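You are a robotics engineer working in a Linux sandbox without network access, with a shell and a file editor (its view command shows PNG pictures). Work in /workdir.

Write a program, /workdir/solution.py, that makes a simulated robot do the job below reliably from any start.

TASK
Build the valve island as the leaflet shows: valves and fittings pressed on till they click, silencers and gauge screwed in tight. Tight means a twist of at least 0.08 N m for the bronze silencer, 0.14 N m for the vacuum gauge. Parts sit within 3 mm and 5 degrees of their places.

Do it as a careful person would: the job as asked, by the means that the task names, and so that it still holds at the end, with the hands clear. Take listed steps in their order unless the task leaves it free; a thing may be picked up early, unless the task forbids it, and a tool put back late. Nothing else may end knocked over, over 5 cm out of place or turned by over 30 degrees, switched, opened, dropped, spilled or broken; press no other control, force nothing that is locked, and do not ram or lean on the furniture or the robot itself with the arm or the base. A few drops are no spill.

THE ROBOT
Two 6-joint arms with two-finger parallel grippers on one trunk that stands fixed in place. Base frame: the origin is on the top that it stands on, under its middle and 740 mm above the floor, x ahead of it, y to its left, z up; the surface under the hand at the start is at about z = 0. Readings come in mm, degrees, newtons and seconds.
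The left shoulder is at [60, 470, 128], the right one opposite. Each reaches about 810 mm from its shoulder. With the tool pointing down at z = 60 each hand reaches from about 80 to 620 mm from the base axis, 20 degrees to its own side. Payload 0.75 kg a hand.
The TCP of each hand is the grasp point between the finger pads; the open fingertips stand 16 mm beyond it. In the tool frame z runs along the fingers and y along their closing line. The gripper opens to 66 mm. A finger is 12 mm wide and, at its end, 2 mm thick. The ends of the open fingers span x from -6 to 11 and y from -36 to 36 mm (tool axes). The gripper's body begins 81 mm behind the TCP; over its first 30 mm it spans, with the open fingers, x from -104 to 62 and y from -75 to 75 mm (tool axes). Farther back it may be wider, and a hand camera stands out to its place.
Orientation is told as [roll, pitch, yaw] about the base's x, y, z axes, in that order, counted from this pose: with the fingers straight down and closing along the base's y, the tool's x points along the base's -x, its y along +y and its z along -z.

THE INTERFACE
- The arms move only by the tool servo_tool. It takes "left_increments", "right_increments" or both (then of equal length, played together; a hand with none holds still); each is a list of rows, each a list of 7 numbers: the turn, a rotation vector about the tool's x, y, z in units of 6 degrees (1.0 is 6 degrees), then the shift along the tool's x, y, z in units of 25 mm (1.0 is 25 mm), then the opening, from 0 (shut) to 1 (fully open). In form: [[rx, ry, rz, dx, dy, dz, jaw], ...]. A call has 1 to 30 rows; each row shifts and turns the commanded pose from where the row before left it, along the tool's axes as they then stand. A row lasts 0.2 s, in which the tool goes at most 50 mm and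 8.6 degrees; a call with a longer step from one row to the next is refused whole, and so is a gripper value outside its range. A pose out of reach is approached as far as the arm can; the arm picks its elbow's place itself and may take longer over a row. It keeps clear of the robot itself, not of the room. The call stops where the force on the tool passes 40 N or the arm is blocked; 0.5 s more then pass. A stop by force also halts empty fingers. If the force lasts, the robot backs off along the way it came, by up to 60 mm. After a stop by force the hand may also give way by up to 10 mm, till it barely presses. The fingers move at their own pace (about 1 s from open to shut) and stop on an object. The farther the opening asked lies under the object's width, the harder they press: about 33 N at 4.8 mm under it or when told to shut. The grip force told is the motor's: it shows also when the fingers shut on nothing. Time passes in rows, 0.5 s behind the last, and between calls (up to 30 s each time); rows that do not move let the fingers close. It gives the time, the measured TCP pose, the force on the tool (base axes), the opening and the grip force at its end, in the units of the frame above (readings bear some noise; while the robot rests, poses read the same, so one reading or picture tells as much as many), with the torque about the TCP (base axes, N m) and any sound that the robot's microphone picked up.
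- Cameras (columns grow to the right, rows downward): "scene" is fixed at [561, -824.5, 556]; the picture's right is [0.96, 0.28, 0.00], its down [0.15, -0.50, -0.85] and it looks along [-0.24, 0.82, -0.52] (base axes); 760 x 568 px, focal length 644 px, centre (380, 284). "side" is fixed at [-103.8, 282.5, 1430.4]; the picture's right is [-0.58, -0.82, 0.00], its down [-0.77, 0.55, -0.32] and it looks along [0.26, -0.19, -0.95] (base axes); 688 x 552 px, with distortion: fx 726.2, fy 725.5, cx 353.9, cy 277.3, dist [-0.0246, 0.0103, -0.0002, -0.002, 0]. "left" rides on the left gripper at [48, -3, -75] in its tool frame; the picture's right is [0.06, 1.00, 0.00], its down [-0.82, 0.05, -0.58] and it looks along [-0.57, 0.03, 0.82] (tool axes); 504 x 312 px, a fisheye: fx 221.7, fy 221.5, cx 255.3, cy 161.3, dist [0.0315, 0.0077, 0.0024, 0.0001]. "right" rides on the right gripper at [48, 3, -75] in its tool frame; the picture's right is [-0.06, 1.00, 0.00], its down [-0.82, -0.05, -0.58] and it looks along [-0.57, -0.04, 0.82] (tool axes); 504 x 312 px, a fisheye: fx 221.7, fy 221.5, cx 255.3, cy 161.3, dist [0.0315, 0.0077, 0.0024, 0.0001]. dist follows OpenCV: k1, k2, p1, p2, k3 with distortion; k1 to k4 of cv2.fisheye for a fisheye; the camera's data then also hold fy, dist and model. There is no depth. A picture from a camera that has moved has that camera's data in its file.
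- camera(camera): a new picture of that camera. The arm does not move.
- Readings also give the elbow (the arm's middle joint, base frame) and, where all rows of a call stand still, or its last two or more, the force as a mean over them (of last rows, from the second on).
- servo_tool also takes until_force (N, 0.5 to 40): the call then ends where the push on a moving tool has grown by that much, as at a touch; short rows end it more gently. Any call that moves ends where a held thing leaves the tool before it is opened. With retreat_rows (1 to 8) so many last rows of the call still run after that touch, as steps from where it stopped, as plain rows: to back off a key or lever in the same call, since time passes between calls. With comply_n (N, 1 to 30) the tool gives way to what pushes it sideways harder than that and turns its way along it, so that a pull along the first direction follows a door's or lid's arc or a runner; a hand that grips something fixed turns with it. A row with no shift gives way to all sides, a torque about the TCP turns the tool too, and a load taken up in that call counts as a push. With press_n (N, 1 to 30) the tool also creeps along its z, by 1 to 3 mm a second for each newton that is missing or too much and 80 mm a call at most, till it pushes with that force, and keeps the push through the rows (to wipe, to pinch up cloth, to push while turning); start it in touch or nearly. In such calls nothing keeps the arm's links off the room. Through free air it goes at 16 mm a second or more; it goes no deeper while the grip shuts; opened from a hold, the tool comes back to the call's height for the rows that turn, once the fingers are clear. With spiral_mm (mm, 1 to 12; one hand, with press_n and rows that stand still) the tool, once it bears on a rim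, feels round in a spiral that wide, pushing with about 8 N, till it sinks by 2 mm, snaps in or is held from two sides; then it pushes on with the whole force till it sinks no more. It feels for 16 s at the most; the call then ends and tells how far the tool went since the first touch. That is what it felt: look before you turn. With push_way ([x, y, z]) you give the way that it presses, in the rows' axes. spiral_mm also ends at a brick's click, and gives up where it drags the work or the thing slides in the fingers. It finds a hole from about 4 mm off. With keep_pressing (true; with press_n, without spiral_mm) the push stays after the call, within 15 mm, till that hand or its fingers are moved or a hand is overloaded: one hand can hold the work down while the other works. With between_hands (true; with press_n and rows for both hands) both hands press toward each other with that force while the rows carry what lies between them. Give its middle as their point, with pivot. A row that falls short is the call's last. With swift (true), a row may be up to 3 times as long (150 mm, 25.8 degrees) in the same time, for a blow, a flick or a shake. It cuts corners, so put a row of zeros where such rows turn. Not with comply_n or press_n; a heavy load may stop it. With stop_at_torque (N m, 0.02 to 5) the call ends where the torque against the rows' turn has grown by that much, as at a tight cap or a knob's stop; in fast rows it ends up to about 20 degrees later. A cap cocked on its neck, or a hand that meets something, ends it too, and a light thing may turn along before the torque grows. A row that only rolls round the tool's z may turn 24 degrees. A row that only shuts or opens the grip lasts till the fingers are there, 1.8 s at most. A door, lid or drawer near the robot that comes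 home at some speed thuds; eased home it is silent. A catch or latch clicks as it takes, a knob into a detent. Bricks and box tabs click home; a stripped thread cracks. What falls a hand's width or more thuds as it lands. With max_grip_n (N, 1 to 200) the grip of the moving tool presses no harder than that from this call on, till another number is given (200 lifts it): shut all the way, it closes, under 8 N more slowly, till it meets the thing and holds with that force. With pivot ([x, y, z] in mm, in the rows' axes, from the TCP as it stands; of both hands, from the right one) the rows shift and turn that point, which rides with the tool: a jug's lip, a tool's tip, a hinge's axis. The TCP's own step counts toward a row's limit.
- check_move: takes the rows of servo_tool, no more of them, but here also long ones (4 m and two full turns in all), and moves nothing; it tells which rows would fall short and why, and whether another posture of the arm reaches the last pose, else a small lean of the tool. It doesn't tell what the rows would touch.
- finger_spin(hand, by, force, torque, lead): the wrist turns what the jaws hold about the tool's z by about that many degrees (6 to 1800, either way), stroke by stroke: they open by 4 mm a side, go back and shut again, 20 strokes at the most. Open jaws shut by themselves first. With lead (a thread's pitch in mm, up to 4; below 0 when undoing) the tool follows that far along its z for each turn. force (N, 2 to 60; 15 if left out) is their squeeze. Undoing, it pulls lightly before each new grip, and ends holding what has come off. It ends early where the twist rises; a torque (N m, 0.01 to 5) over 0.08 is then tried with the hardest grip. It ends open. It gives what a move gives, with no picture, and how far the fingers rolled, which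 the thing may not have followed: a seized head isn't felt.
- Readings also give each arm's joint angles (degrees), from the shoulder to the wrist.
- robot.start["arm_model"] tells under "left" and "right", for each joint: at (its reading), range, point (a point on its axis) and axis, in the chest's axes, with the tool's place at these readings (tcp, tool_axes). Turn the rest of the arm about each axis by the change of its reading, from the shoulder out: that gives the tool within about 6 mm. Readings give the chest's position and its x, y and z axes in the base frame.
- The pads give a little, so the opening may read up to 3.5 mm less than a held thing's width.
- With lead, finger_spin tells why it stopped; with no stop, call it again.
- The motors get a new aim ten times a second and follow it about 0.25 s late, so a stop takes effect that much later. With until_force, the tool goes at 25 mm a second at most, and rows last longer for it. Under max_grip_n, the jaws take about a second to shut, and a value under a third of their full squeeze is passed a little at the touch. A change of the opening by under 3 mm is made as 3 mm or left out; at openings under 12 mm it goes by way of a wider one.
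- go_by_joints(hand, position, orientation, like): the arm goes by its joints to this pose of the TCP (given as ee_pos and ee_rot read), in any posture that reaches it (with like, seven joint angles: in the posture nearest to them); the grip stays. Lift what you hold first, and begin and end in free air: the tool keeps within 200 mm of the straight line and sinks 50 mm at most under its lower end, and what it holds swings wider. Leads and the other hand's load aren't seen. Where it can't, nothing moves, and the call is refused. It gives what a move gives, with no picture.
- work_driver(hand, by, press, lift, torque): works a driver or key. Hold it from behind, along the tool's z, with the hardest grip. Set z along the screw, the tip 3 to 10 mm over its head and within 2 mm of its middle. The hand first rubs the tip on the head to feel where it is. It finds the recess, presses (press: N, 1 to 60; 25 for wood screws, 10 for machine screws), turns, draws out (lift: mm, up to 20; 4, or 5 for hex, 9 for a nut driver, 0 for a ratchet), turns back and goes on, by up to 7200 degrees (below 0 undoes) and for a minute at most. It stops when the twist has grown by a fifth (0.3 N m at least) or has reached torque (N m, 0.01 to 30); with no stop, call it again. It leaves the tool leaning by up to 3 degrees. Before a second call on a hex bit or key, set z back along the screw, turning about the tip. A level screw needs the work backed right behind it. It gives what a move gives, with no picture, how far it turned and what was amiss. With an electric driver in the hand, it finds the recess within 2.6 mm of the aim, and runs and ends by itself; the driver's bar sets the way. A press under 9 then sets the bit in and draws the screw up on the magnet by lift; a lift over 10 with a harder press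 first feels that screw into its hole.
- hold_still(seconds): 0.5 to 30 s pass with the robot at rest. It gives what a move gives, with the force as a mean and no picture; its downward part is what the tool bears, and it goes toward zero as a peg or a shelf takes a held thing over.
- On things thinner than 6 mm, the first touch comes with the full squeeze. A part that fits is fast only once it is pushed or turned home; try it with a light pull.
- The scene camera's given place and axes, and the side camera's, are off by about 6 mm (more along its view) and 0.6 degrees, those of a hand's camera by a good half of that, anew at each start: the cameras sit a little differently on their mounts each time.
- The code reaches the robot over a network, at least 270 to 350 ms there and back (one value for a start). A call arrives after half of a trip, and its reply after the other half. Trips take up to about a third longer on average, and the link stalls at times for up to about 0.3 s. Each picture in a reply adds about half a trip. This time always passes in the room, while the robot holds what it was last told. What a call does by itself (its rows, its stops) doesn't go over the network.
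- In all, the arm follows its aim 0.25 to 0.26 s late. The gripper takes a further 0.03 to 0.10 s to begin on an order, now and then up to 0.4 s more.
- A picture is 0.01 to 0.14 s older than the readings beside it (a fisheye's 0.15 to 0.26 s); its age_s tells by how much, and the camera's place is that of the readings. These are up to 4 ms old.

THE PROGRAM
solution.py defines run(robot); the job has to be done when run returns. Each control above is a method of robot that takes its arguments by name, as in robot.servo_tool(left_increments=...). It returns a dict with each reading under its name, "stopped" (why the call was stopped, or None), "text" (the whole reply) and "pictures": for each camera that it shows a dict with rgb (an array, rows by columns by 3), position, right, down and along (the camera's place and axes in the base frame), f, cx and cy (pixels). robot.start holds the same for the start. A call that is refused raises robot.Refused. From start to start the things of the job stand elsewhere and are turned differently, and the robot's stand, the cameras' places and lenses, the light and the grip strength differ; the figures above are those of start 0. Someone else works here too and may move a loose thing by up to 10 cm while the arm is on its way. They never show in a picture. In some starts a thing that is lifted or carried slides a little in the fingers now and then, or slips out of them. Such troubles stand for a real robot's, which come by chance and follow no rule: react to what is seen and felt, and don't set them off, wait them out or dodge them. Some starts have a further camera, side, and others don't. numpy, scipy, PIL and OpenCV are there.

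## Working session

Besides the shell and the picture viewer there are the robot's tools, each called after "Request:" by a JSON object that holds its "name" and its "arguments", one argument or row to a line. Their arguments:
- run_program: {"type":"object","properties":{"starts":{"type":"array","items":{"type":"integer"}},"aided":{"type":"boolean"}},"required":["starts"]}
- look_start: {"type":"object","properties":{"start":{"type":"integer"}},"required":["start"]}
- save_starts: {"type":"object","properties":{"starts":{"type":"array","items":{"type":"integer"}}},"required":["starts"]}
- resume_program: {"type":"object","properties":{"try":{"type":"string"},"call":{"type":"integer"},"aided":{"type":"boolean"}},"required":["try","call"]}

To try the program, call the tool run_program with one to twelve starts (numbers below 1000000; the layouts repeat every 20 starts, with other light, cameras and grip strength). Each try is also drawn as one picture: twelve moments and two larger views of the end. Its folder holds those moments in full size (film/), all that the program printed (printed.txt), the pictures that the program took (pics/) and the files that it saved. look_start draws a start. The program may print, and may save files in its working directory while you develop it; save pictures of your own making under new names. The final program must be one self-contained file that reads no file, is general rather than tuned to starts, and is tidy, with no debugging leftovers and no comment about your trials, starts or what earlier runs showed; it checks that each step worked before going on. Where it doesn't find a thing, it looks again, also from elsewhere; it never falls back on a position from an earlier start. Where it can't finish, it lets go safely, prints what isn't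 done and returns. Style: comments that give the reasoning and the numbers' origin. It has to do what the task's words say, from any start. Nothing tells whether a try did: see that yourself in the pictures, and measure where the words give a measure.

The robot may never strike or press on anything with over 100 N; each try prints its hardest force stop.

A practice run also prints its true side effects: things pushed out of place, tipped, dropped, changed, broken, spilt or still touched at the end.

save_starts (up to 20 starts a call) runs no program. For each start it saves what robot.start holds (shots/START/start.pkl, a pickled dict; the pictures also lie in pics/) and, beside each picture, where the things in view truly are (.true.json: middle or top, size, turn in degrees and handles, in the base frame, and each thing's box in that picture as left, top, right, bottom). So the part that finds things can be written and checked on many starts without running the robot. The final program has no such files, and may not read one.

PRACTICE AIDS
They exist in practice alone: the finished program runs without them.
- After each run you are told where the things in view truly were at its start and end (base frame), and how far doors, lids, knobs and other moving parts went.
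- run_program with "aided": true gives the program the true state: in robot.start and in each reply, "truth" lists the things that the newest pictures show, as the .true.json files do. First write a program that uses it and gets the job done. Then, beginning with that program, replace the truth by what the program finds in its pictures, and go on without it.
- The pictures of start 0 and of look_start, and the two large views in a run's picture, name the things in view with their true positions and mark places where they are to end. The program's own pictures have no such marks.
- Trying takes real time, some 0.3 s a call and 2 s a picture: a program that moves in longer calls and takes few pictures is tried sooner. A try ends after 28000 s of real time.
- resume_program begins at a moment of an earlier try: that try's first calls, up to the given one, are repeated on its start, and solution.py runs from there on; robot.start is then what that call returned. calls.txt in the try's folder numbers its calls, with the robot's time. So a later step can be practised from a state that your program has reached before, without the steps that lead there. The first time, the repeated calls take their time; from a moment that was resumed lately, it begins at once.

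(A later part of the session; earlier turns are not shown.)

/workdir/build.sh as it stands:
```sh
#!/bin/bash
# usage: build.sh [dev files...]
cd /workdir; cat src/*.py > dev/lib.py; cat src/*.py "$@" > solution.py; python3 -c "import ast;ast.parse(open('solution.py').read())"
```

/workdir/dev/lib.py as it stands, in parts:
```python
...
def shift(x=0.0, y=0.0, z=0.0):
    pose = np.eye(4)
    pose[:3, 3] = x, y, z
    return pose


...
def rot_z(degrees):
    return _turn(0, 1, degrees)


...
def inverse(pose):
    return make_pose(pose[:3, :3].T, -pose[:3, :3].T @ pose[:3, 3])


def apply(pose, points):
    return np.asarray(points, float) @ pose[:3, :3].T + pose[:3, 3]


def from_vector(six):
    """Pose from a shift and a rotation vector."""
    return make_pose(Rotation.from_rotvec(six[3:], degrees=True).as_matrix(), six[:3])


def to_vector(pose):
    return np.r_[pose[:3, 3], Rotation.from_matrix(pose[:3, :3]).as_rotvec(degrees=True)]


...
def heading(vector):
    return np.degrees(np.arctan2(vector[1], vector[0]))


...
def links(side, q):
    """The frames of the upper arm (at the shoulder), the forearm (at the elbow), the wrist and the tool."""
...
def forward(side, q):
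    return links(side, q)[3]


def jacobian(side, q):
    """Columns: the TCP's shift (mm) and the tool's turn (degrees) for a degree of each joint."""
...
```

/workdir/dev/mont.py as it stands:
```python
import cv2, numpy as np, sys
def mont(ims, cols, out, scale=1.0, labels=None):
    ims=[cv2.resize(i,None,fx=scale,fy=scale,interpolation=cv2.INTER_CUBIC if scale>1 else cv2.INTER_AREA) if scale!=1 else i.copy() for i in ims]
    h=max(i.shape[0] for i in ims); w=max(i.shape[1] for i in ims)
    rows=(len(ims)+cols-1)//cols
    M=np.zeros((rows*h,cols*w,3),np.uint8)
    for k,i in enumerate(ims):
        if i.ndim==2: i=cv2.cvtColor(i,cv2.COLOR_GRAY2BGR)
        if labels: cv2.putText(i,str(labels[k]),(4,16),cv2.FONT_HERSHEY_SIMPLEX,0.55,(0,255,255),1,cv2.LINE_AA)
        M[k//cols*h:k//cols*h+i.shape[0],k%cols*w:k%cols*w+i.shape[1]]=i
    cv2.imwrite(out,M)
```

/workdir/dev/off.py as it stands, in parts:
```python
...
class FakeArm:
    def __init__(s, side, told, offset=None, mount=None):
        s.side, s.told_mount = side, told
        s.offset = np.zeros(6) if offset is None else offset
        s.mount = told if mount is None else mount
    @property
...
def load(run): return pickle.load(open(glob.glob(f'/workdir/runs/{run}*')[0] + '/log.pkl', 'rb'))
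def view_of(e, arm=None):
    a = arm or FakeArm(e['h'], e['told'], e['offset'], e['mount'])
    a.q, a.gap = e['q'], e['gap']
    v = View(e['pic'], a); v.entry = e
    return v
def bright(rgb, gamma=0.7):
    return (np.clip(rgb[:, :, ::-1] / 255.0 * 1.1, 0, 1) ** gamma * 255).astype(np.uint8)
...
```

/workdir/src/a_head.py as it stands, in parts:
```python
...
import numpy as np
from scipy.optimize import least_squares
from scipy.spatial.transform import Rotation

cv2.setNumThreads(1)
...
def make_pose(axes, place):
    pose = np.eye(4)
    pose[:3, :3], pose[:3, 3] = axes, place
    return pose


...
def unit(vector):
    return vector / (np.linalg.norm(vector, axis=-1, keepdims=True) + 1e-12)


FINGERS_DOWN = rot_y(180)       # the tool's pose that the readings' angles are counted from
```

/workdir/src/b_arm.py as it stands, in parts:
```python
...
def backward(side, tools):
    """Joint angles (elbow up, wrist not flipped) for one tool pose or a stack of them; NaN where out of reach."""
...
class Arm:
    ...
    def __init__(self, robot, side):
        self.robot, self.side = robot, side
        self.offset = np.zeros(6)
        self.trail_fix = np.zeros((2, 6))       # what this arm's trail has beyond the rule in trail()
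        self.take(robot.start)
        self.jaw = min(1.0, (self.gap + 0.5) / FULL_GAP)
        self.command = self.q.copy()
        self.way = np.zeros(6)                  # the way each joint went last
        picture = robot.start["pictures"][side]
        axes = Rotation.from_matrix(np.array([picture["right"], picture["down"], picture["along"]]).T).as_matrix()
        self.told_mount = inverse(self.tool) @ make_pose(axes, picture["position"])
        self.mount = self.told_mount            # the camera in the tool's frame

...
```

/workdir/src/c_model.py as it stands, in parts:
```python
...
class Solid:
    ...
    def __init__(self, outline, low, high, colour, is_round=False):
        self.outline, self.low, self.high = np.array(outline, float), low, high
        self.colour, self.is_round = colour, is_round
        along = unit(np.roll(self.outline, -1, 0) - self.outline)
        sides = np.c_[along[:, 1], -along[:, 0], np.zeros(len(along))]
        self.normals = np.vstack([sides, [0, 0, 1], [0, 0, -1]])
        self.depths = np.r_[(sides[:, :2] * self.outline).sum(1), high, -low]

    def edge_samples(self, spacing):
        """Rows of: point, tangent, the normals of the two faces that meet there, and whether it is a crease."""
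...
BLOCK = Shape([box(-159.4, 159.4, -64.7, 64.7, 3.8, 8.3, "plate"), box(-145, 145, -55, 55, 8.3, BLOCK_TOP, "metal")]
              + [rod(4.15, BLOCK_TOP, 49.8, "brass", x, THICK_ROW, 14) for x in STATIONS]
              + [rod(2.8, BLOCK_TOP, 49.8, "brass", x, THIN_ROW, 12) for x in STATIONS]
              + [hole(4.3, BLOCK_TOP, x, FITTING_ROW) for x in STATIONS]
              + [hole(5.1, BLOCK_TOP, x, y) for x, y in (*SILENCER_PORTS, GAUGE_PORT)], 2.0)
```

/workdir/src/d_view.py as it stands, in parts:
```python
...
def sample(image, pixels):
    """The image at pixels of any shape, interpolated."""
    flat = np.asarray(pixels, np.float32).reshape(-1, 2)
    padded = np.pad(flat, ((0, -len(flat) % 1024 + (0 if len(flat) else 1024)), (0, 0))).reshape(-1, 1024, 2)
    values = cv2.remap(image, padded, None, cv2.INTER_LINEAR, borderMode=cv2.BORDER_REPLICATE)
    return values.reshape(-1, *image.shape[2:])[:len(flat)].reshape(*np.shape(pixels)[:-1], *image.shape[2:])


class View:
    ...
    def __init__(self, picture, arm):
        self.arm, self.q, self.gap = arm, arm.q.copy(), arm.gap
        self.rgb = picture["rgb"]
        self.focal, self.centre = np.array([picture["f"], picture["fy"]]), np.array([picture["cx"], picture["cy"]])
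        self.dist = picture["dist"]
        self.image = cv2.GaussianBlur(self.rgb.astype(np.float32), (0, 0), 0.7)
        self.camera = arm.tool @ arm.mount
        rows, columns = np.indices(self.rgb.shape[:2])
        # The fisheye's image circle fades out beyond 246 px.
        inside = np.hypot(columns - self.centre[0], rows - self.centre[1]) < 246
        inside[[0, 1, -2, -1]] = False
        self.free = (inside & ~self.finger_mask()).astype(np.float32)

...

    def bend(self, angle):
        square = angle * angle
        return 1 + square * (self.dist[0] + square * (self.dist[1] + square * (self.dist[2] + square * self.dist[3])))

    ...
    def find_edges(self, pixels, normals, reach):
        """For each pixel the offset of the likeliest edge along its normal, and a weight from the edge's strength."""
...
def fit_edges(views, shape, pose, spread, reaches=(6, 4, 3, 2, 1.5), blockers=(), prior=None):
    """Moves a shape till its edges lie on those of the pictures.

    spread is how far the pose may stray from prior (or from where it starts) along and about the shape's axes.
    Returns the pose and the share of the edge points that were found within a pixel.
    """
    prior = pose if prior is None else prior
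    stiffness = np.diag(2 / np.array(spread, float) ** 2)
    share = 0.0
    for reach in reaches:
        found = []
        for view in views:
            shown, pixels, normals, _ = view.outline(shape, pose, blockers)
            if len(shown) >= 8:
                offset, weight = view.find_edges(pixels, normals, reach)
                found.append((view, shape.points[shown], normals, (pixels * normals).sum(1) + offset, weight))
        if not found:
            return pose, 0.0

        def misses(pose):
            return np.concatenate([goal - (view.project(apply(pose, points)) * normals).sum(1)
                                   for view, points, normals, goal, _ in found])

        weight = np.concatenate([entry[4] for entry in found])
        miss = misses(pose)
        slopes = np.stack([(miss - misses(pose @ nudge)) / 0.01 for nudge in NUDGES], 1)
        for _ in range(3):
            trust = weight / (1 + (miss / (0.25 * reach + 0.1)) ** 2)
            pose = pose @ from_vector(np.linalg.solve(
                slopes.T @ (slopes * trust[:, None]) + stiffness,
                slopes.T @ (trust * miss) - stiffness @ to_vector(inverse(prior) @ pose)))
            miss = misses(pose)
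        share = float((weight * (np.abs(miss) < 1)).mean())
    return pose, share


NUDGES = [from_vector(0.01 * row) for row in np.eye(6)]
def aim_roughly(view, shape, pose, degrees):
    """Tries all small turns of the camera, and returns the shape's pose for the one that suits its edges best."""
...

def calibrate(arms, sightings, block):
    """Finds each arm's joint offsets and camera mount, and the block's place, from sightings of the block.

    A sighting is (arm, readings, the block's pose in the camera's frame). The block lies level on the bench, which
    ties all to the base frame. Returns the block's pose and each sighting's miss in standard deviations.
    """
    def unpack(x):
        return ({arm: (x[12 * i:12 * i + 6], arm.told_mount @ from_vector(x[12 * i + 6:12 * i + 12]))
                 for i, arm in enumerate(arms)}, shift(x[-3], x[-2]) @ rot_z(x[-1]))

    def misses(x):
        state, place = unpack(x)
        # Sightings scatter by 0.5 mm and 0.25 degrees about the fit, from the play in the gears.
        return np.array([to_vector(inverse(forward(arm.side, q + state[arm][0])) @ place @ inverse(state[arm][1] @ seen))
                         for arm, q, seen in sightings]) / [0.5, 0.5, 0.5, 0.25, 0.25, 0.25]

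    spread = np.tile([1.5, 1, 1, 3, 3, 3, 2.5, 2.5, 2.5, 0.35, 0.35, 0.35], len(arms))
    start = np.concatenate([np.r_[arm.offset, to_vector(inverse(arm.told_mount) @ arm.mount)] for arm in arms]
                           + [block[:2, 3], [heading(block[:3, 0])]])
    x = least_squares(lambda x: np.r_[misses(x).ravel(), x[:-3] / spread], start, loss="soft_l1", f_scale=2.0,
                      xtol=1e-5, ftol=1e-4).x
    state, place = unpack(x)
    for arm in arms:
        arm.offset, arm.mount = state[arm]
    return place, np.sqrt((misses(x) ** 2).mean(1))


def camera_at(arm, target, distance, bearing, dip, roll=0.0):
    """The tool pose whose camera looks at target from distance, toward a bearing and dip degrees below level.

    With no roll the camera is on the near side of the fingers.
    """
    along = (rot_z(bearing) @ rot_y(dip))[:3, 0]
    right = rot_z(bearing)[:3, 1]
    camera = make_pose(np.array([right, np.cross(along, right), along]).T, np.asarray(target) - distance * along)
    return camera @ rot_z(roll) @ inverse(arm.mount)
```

View /workdir/tmp/a.png

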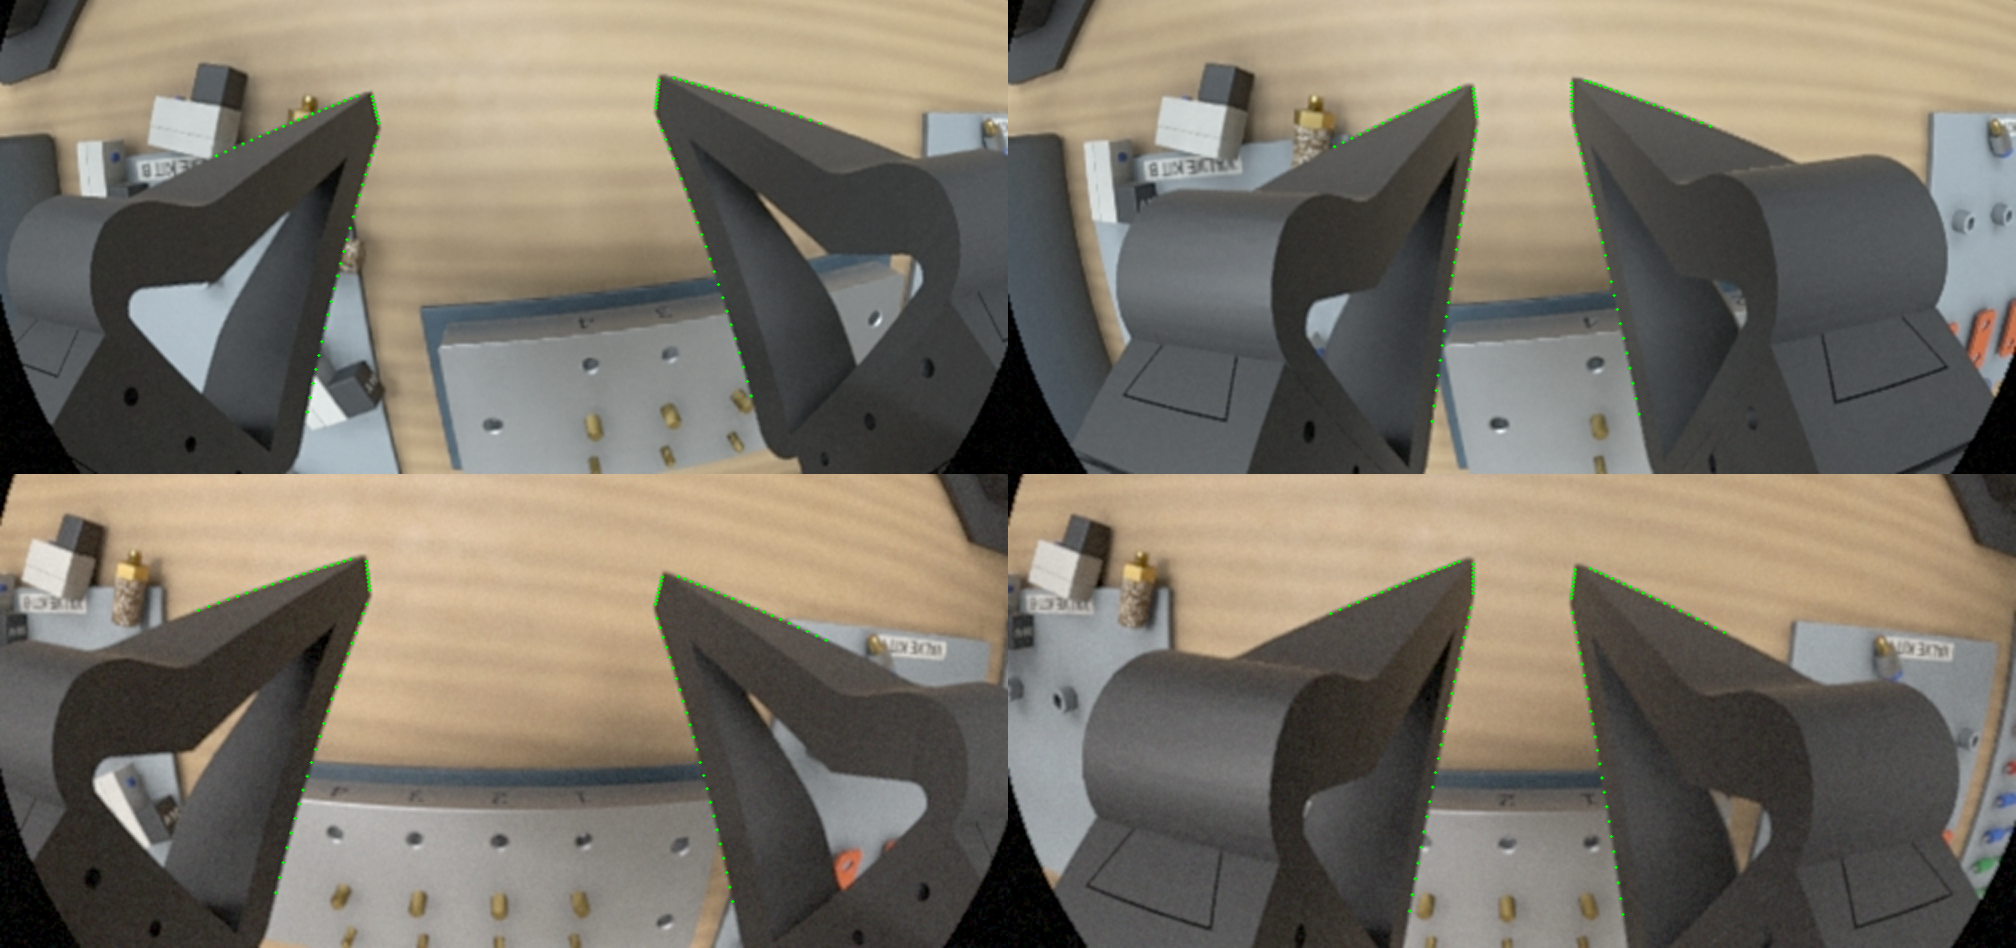

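```bash
cd /workdir && cat > tmp/c1.py <<'E'
import sys; sys.path.insert(0,'dev')
from off import *
def loads(side,q):
    upper,fore,wrist,tool=links(side,q); J=jacobian(side,q)
    axes=J[3:].T; pts=np.array([f[:3,3] for f in (upper,upper,fore,wrist,wrist,wrist)])
    masses=[(0.8,apply(upper,[20,0,200]),1),(0.75,apply(fore,[0,0,200]),2),(0.8,apply(tool,[-15,0,-115]),5)]
    t=np.zeros(6)
    for m,p,last in masses:
        t[:last+1]+=(np.cross(p-pts,[0,0,-9.81*m/1000])*axes).sum(1)[:last+1]
    return t
for run in ('004_start0','004_start4'):
  S,block,told=pickle.load(open(f'tmp/sight_{run}.pkl','rb'))
  for h in ('right','left'):
    s=[(q,seen) for a,q,seen in S if a==h]; Q=np.array([q for q,_ in s]); T=np.array([loads(h,q) for q in Q]); W=np.sign(np.diff(np.vstack([Q[0],Q]),axis=0))
    terms={'none':lambda i,x:0*Q[i],'sag':lambda i,x:x[:6]*T[i]/[1,5,2,.5,.5,.1],'sign':lambda i,x:x[:6]*np.sign(T[i]),'way':lambda i,x:x[:6]*W[i],'gain':lambda i,x:x[:6]*(Q[i]-Q.mean(0))/50,
      'sag+way':lambda i,x:x[:6]*T[i]/[1,5,2,.5,.5,.1]+x[6:]*W[i]}
    for name,f in terms.items():
        def m(x):
            b=shift(x[12],x[13])@rot_z(x[14]); mount=told[h]@from_vector(x[6:12])
            return np.array([to_vector(inverse(forward(h,q+x[:6]+f(i,x[15:])))@b@inverse(mount@seen)) for i,(q,seen) in enumerate(s)])
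        x0=np.r_[np.zeros(12),block[:2,3],heading(block[:3,0]),np.zeros(12)]
        o=least_squares(lambda x:np.r_[(m(x)/[.5,.5,.5,.25,.25,.25]).ravel(),x[:12]/[.05,1,1,3,3,3,2.5,2.5,2.5,.35,.35,.35],x[15:]/1],x0,loss='soft_l1',f_scale=2,xtol=1e-4,ftol=1e-3)
        print(run,h,name.ljust(7),round(o.cost,1),m(o.x).std(0),o.x[:6],o.x[15:21 if '+' not in name else 27])
E
time python3 tmp/c1.py
```

```text
004_start0 right none    41.7 [0.45 0.4  0.37 0.19 0.29 0.13] [ 0.    0.2  -0.14 -1.54 -1.5  -2.46] [0. 0. 0. 0. 0. 0.]
004_start0 right sag     41.1 [0.43 0.39 0.35 0.19 0.3  0.13] [-0.    0.09 -0.17 -1.52 -1.52 -2.44] [ 0.    0.06  0.05 -0.12 -0.08 -0.1 ]
004_start0 right sign    41.3 [0.43 0.4  0.36 0.19 0.3  0.13] [ 0.    0.11 -0.07 -1.52 -1.48 -2.46] [ 0.    0.11 -0.07 -0.02 -0.04 -0.03]
004_start0 right way     38.9 [0.43 0.34 0.35 0.19 0.28 0.14] [-0.    0.26 -0.19 -1.58 -1.51 -2.3 ] [-0.03  0.01  0.02 -0.01  0.01 -0.03]
004_start0 right gain    40.4 [0.43 0.39 0.36 0.19 0.29 0.13] [ 0.    0.16  0.01 -1.54 -1.61 -2.43] [-0.12 -0.07 -0.12  0.06 -0.04 -0.03]
004_start0 right sag+way 38.6 [0.41 0.33 0.34 0.2  0.29 0.13] [ 0.    0.2  -0.18 -1.57 -1.5  -2.27] [-0.    0.03  0.03 -0.07 -0.15 -0.03 -0.03  0.01  0.02 -0.01  0.   -0.04]
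004_start0 left none    58.0 [0.53 0.41 0.53 0.22 0.33 0.17] [-0.   -0.23  0.11 -0.98 -2.2   2.67] [0. 0. 0. 0. 0. 0.]
004_start0 left sag     55.4 [0.51 0.43 0.51 0.22 0.31 0.17] [-0.   -0.69  0.12 -1.05 -2.22  2.8 ] [ 0.    0.14  0.17  0.3  -0.04  0.17]
004_start0 left sign    56.5 [0.53 0.4  0.54 0.22 0.33 0.16] [-0.   -0.13  0.07 -1.02 -2.19  2.69] [-0.   -0.13  0.07  0.06  0.01  0.06]
004_start0 left way     55.2 [0.51 0.42 0.47 0.23 0.33 0.17] [ 0.   -0.35  0.27 -0.99 -2.23  2.54] [-0.01  0.04 -0.   -0.02  0.01  0.2 ]
004_start0 left gain    55.2 [0.5  0.42 0.52 0.22 0.31 0.17] [-0.   -0.54  0.52 -1.02 -2.28  2.78] [ 0.01 -0.01 -0.16 -0.25 -0.03  0.03]
004_start0 left sag+way 53.2 [0.49 0.42 0.47 0.22 0.31 0.17] [ 0.   -0.6   0.42 -1.06 -2.2   2.59] [ 0.    0.06  0.01  0.38 -0.04  0.15 -0.    0.04  0.    0.01  0.    0.23]
004_start4 right none    54.4 [0.45 0.66 0.39 0.32 0.27 0.13] [-0.    0.56 -0.58 -2.34  1.42 -1.51] [0. 0. 0. 0. 0. 0.]
004_start4 right sag     53.2 [0.4  0.67 0.4  0.32 0.28 0.13] [-0.    0.42  0.28 -2.36  1.45 -1.44] [ 0.    0.08 -0.44 -0.02 -0.1   0.08]
004_start4 right sign    54.0 [0.43 0.66 0.4  0.32 0.28 0.13] [ 0.    0.29 -0.3  -2.33  1.45 -1.52] [ 0.    0.29 -0.3  -0.02 -0.04 -0.01]
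004_start4 right way     48.3 [0.37 0.56 0.4  0.32 0.28 0.11] [-0.    0.52 -0.62 -2.34  1.51 -1.48] [ 0.04  0.03  0.06  0.03  0.02 -0.08]
004_start4 right gain    54.0 [0.44 0.66 0.4  0.32 0.27 0.13] [-0.    0.52 -0.49 -2.35  1.39 -1.45] [-0.04  0.05 -0.01  0.04  0.01 -0.02]
004_start4 right sag+way 47.8 [0.37 0.57 0.39 0.32 0.27 0.11] [ 0.    0.33 -0.22 -2.36  1.5  -1.45] [ 0.    0.1  -0.19  0.01  0.12  0.05  0.04  0.02  0.06  0.03  0.02 -0.07]
004_start4 left none    52.8 [0.39 0.34 0.61 0.25 0.3  0.13] [ 0.   -0.09 -0.17  2.82  0.91 -1.38] [0. 0. 0. 0. 0. 0.]
004_start4 left sag     51.7 [0.38 0.36 0.59 0.25 0.28 0.13] [ 0.    0.15 -0.33  2.86  0.91 -1.45] [ 0.   -0.05 -0.05 -0.16  0.15  0.12]
004_start4 left sign    52.4 [0.38 0.37 0.6  0.24 0.29 0.13] [-0.   -0.02 -0.12  2.83  0.89 -1.4 ] [-0.   -0.02 -0.12 -0.02  0.04  0.01]
004_start4 left way     51.5 [0.37 0.33 0.61 0.25 0.3  0.11] [-0.   -0.11 -0.17  2.82  0.93 -1.64] [-0.01  0.01  0.   -0.04 -0.02  0.29]
004_start4 left gain    50.9 [0.39 0.37 0.59 0.24 0.29 0.11] [ 0.   -0.15 -0.11  2.83  0.91 -1.44] [ 0.1  -0.12 -0.14  0.05 -0.17  0.05]
004_start4 left sag+way 49.7 [0.35 0.35 0.58 0.25 0.28 0.1 ] [-0.    0.25 -0.28  2.87  0.93 -1.73] [ 0.   -0.1  -0.11 -0.28  0.17  0.15 -0.01  0.02 -0.   -0.06 -0.01  0.29]
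real	0m31.434s
user	0m31.484s
sys	0m0.080s
```

```bash
cd /workdir && python3 - <<'E'
import re
s=open('src/a_head.py').read()
s=s.replace("from scipy.optimize import least_squares\n","from scipy.optimize import least_squares\nfrom scipy.spatial import ConvexHull\n")
open('src/a_head.py','w').write(s)

s=open('src/c_model.py').read()
s=s.replace('''        self.depths = np.r_[(sides[:, :2] * self.outline).sum(1), high, -low]
''','''        self.depths = np.r_[(sides[:, :2] * self.outline).sum(1), high, -low]
        self.corners = np.array([(x, y, z) for z in (low, high) for x, y in self.outline])
''')
s+='''

def slabs(*sections):
    """The corners of a body that is given by rectangles (z, x0, x1, y0, y1)."""
    return np.array([(x, y, z) for z, x0, x1, y0, y1 in sections for x in (x0, x1) for y in (y0, y1)], float)


def skin(corners, spacing):
    """Points about spacing apart all over the convex hull of some corners."""
    points = [corners]
    for a, b, c in corners[ConvexHull(corners).simplices]:
        n = int(2 * max(np.linalg.norm(b - a), np.linalg.norm(c - a), np.linalg.norm(c - b)) / spacing) + 1
        i, j = np.tril_indices(n + 1)
        points.append(a + np.outer(n - i, b - a) / n + np.outer(j, c - a) / n)
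    points = np.vstack(points)
    return np.vstack([corners, points[np.unique(np.round(points / spacing), axis=0, return_index=True)[1]]])


# The gripper in the tool's frame, measured with the hand cameras. A finger's y counts from half the opening; the
# fingers are wedges that meet at their tips, which lie a little to the camera's side of the TCP.
FINGERTIP = np.array([3.4, 0.0, 15.3])
FINGER = [slabs((15.5, -1.7, 8.6, 0, 2), (-20, -15, 15.5, 3.7, 19), (-37, -21.5, 18.5, 5.4, 26)),
          slabs((-37, -21.5, 19, 5.4, 26), (-43, -23.5, 25.5, 6, 28.5), (-50, -25, 27, 6.7, 28.5), (-58, -25, 23, 7.5, 29)),
          slabs((-57, -25, 19, 7.5, 29), (-80, -25, 19, 7.5, 40))]
FINGER_EDGES = (((7.0, 0.08, 15.2), (-0.2, 0.08, 15.4), 8), ((-2.6, 0.33, 13.0), (-24.1, 6.3, -45.5), 24),
                ((8.5, 2.95, 13.1), (15.15, 17.75, -20.5), 20))       # from, to, number of points
HAND = [slabs((-78, -33, 27, -73, 73), (-105, -33, 27, -73, 73)),                                   # rail
        slabs((-68, 52, 54, -12, 12), (-80, 27, 63, -12, 12), (-93, 27, 50, -12, 12)),              # camera
        slabs((-94, -105, -103, -22, 22), (-116, -115, -35, -22, 22), (-136, -80, -35, -22, 22)),   # bracket
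        slabs((-100, -42, 20, -25, 25), (-140, -42, 42, -42, 42), (-228, -36, 36, -36, 36))]        # wrist
FINGER_SKIN = np.vstack([skin(corners, spacing) for corners, spacing in zip(FINGER, (4, 6, 8))])
HAND_SKIN = np.vstack([skin(corners, spacing) for corners, spacing in zip(HAND, (10, 8, 10, 18))])


def both_fingers(points, gap):
    return [(points + [0, gap / 2, 0]) * [1, side, 1] for side in (-1, 1)]
'''
open('src/c_model.py','w').write(s)

s=open('src/d_view.py').read()
a=s.index("        self.camera = arm.tool @ arm.mount"); b=s.index("    def bend(")
s=s[:a]+'''        self.update()

    def update(self):
        """Works out the camera's pose, and where the fingers show, from the arm's newest calibration."""
        self.tool = forward(self.arm.side, self.q + self.arm.offset)
        self.camera = self.tool @ self.arm.mount
        rows, columns = np.indices(self.rgb.shape[:2])
        # The fisheye's image circle fades out beyond 246 px.
        self.inside = np.hypot(columns - self.centre[0], rows - self.centre[1]) < 246
        self.inside[[0, 1, -2, -1]] = False
        fingers = np.zeros(self.rgb.shape[:2], np.uint8)
        for part in FINGER:
            for corners in both_fingers(part, self.gap):
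                self.paint(fingers, apply(self.tool, corners), 1)
        self.free = (self.inside & (cv2.dilate(fingers, np.ones((5, 5))) == 0)).astype(np.float32)

    def paint(self, canvas, corners, value):
        """Fills in where a convex body shows."""
        local = apply(inverse(self.camera), corners)
        local[:, 2] = np.maximum(local[:, 2], 2)
        rim = local[cv2.convexHull(np.float32(local[:, :2] / local[:, 2:]), returnPoints=False)[:, 0]]
        rim = rim[:, None] + (np.roll(rim, -1, 0) - rim)[:, None] * np.arange(0, 1, 0.125)[:, None]
        cv2.fillPoly(canvas, [np.int32(self.pixels(rim.reshape(-1, 3)) * 8)], value, shift=3)

'''+s[b:]
s=s.replace('''    Returns the pose and the share of the edge points that were found within a pixel.
''','''    Returns the pose, the share of the edge points that were found within a pixel, and the pose's covariance.
''').replace("            return pose, 0.0\n","            return pose, 0.0, np.eye(6) * 1e4\n").replace('''        share = float((weight * (np.abs(miss) < 1)).mean())
    return pose, share
''','''        share = float((weight * (np.abs(miss) < 1)).mean())
    # Edges are found to 0.3 px, but neighbouring points err alike, so each counts as if it erred by a whole pixel.
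    return pose, share, np.linalg.inv(slopes.T @ (slopes * trust[:, None]) + 1e-4 * np.eye(6))
''')
a=s.index("def calibrate("); b=s.index("def camera_at(")
s=s[:a]+'''def find_mount(views):
    """The camera's pose in the tool's frame, from where the fingers' dark edges show in an arm's pictures."""
    told = views[0].arm.told_mount
    points = np.vstack([np.linspace(start, end, count) for start, end, count in FINGER_EDGES])
    ahead = points + np.vstack([np.tile(unit(np.subtract(end, start)), (count, 1)) for start, end, count in FINGER_EDGES])
    outward = np.tile(np.repeat([-1, -1, 1], [count for _, _, count in FINGER_EDGES]), 2) * np.repeat([1, -1], len(points))

    def edges(view, x):
        here, there = (view.pixels(apply(inverse(told @ from_vector(x)), np.vstack(both_fingers(p, view.gap))))
                       for p in (points, ahead))
        return here, unit(there - here)[:, ::-1] * [-1, 1] * outward[:, None]

    def contrast(x):
        pairs = [(view, *edges(view, x)) for view in views[:3]]
        return sum(np.minimum(sample(view.image, pixels + 2 * normals) - sample(view.image, pixels - 2 * normals), 40).sum()
                   for view, pixels, normals in pairs)

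    grid = [np.r_[dx, dy, dz, 0, 0, 0] for dx in np.arange(-6, 7) for dy in np.arange(-6, 7, 1.5) for dz in (-4, 0, 4)]
    x = max(grid, key=contrast)
    for reach in (6, 4, 3, 2, 1.5):
        found = []
        for view in views:
            pixels, normals = edges(view, x)
            offset, weight = view.find_edges(pixels, normals, reach)
            found.append((view, normals, (pixels * normals).sum(1) + offset, weight * (pixels[:, 1] < 305)))
        x = least_squares(lambda x: np.concatenate(
            [weight * (goal - (edges(view, x)[0] * normals).sum(1)) for view, normals, goal, weight in found]
            + [x / [20, 20, 20, 0.4, 0.4, 0.4]]), x, loss="cauchy", f_scale=0.2 * reach, xtol=1e-4).x
    return told @ from_vector(x)


def calibrate(arms, sightings, block):
    """Finds each arm's joint offsets and camera mount, and the block's place, from sightings of the block.

    A sighting is a view, the block's pose in its camera's frame and that pose's covariance. The block lies level on
    the bench, which ties all to the base frame. Returns the block's pose and each sighting's miss in standard
    deviations.
    """
    def unpack(x):
        return ({arm: (x[12 * i:12 * i + 6], arm.told_mount @ from_vector(x[12 * i + 6:12 * i + 12]))
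                 for i, arm in enumerate(arms)}, shift(x[-3], x[-2]) @ rot_z(x[-1]))

    # On top of a sighting's own error comes that of the readings, some 0.3 mm and 0.06 degrees at the block.
    scales = [np.linalg.inv(np.linalg.cholesky(covariance + np.diag([0.3] * 3 + [0.06] * 3) ** 2))
              for _, _, covariance in sightings]

    def misses(x):
        state, place = unpack(x)
        return np.array([scale @ to_vector(inverse(forward(view.arm.side, view.q + state[view.arm][0])
                                                   @ state[view.arm][1] @ seen) @ place)
                         for (view, seen, _), scale in zip(sightings, scales)])

    def finger_misses(x):
        state, _ = unpack(x)
        return np.concatenate([to_vector(shift(*-FINGERTIP) @ state[arm][1] @ inverse(arm.finger_mount) @ shift(*FINGERTIP))
                               / [0.3, 0.15, 0.5, 0.3, 0.6, 0.3] for arm in arms])

    spread = np.tile([1.5, 1, 1, 3, 3, 3, 4, 4, 4, 0.35, 0.35, 0.35], len(arms))
    start = np.concatenate([np.r_[arm.offset, to_vector(inverse(arm.told_mount) @ arm.mount)] for arm in arms]
                           + [block[:2, 3], [heading(block[:3, 0])]])
    x = least_squares(lambda x: np.r_[misses(x).ravel(), finger_misses(x), x[:-3] / spread], start, loss="soft_l1",
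                      f_scale=2.0, xtol=1e-5, ftol=1e-4).x
    state, place = unpack(x)
    for arm in arms:
        arm.offset, arm.mount = state[arm]
    return place, np.sqrt((misses(x) ** 2).mean(1))


'''+s[b:]
open('src/d_view.py','w').write(s)
s=open('src/b_arm.py').read()
s=s.replace("        self.mount = self.told_mount            # the camera in the tool's frame","        self.mount = self.finger_mount = self.told_mount        # the camera in the tool's frame")
open('src/b_arm.py','w').write(s)
s=open('dev/off.py').read()
s=s.replace("        s.mount = told if mount is None else mount","        s.mount = s.finger_mount = told if mount is None else mount")
open('dev/off.py','w').write(s)
E
./build.sh
cat > tmp/c2.py <<'E'
import sys; sys.path.insert(0,'dev')
from off import *
print(len(FINGER_SKIN),len(HAND_SKIN))
def pose_of(o,h): return make_pose(Rotation.from_euler('xyz',o[h+'_ee_rot'],degrees=True).as_matrix()@FINGERS_DOWN[:3,:3],o[h+'_ee_pos'])
told=pickle.load(open('tmp/sight_004_start0.pkl','rb'))[2]
ims=[]
for run in ('004_start0','004_start4'):
    E=[e for e in load(run) if e['kind']=='cam']
    arms={h:FakeArm(h,told[h]) for h in told}; sight=[]; views={h:[] for h in told}
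    m=[t for e in E for t in e['truth'] if t['name']=='manifold block'][0]; block=shift(*m['centre'][:2])@rot_z(m['yaw']); print('truth',m['centre'],m['yaw'])
    for e in E:
        h=e['h']; e['q']=np.delete(e['o'][h+'_joint angles'],2); e['q']=0.5*e['q']+0.5*backward(h,pose_of(e['o'],h)); e['gap']=e['o'][h+'_finger_gap']
    for h,a in arms.items():
        t=time.time(); a.mount=a.finger_mount=find_mount([view_of(e,a) for e in E if e['h']==h][:4]); print(h,to_vector(inverse(a.told_mount)@a.mount),time.time()-t)
    for e in E:
        h=e['h']; a=arms[h]
        v=view_of(e,a); views[h].append(v)
        p=aim_roughly(v,BLOCK,block,7 if len(views[h])<4 else 2); p,sh,cov=fit_edges([v],BLOCK,p,(10,10,10,5,5,5),(6,5,4,3,2,2,1.5))
        if sh>0.55:
            sight.append((v,inverse(v.camera)@p,cov))
            if len(views[h]) in (1,2,3,5,8): block,mm=calibrate(list(arms.values()),sight,block)
        if len(views[h])==3: ims.append((bright(v.rgb)*(0.6+0.4*v.free[...,None])).astype(np.uint8))
    print(np.sqrt(np.diag(cov)))
    for sub in (sight[::4],sight[1::4],sight[::2],sight[1::2],sight):
        block,mm=calibrate(list(arms.values()),sub,block); print(to_vector(block),np.median(mm).round(2),len(mm),*[np.r_[a.offset,to_vector(inverse(a.told_mount)@a.mount)[:3]] for a in arms.values()])
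mont(ims,2,'tmp/a.png',1.5)
E
time python3 tmp/c2.py
```

```text
606 670
truth [401.0, 42.0, 25.0] -88.0
right [-0.64  1.56 -1.01 -0.01 -0.13  0.11] 0.9301576614379883
left [-2.28  0.05  3.3   0.12  0.59  0.23] 0.7664294242858887
[0.14 0.15 0.18 0.25 0.14 0.07]
[405.2   41.85   0.     0.     0.   -87.62] 0.85 11 [ 0.58  0.15 -0.06 -1.54 -1.71 -2.32 -0.88  1.88 -1.56] [ 0.66 -0.14 -0.1  -0.92 -2.09  2.81 -1.81  0.07  3.28]
[406.73  41.44   0.     0.     0.   -87.58] 0.88 11 [ 0.48  0.29 -0.39 -1.68 -1.46 -2.42 -0.84  1.78 -1.11] [ 0.51 -0.04 -0.23 -0.76 -2.19  2.58 -1.88  0.38  3.37]
[404.94  41.56   0.     0.     0.   -87.74] 0.9 22 [ 0.61  0.15  0.01 -1.61 -1.71 -2.14 -0.92  2.08 -2.02] [ 0.71 -0.17  0.05 -0.99 -2.22  2.75 -1.83  0.08  3.27]
[405.82  41.8    0.     0.     0.   -87.61] 1.05 22 [ 0.52  0.29 -0.37 -1.54 -1.44 -2.39 -0.82  1.85 -1.34] [ 0.66 -0.02 -0.09 -1.02 -2.19  2.88 -1.85  0.36  2.81]
[405.19  41.57   0.     0.     0.   -87.7 ] 1.06 44 [ 0.58  0.19 -0.11 -1.57 -1.61 -2.23 -0.8   2.03 -1.84] [ 0.71 -0.13  0.01 -1.02 -2.21  2.83 -1.86  0.16  3.16]
truth [403.0, -11.0, 25.0] -90.0
right [ 1.8   1.08 -2.47  0.03 -0.08 -0.3 ] 0.9082882404327393
left [-3.68  1.32  5.08  0.34  0.58 -0.4 ] 0.8102538585662842
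[0.12 0.17 0.31 0.24 0.21 0.09]
[400.42 -12.12   0.    -0.    -0.   -90.22] 0.88 11 [ 0.67  0.5  -0.51 -2.26  1.34 -1.47  1.71  1.34 -2.74] [-0.84 -0.17 -0.07  2.78  0.99 -1.52 -3.13  1.25  5.06]
[401.23 -11.86   0.    -0.    -0.   -90.1 ] 0.61 11 [ 0.64  0.56 -0.62 -2.35  1.33 -1.68  1.71  1.27 -2.64] [-0.97 -0.13 -0.09  2.88  0.96 -1.56 -3.01  1.47  4.99]
[400.28 -12.18   0.    -0.    -0.   -90.28] 0.91 22 [ 0.68  0.51 -0.47 -2.29  1.29 -1.39  1.73  1.34 -2.91] [-0.86 -0.15 -0.04  2.82  0.96 -1.62 -3.    1.38  5.08]
[401.46 -11.84   0.    -0.    -0.   -90.15] 0.74 22 [ 0.61  0.63 -0.69 -2.33  1.34 -1.67  1.69  1.26 -2.82] [-1.   -0.05 -0.26  2.87  1.09 -1.69 -2.93  1.06  4.96]
[400.55 -12.12   0.    -0.    -0.   -90.23] 0.84 44 [ 0.66  0.55 -0.52 -2.3   1.3  -1.49  1.75  1.32 -3.03] [-0.9  -0.1  -0.15  2.85  1.03 -1.66 -2.95  1.17  4.95]
real	0m44.037s
user	0m41.728s
sys	0m2.209s
```

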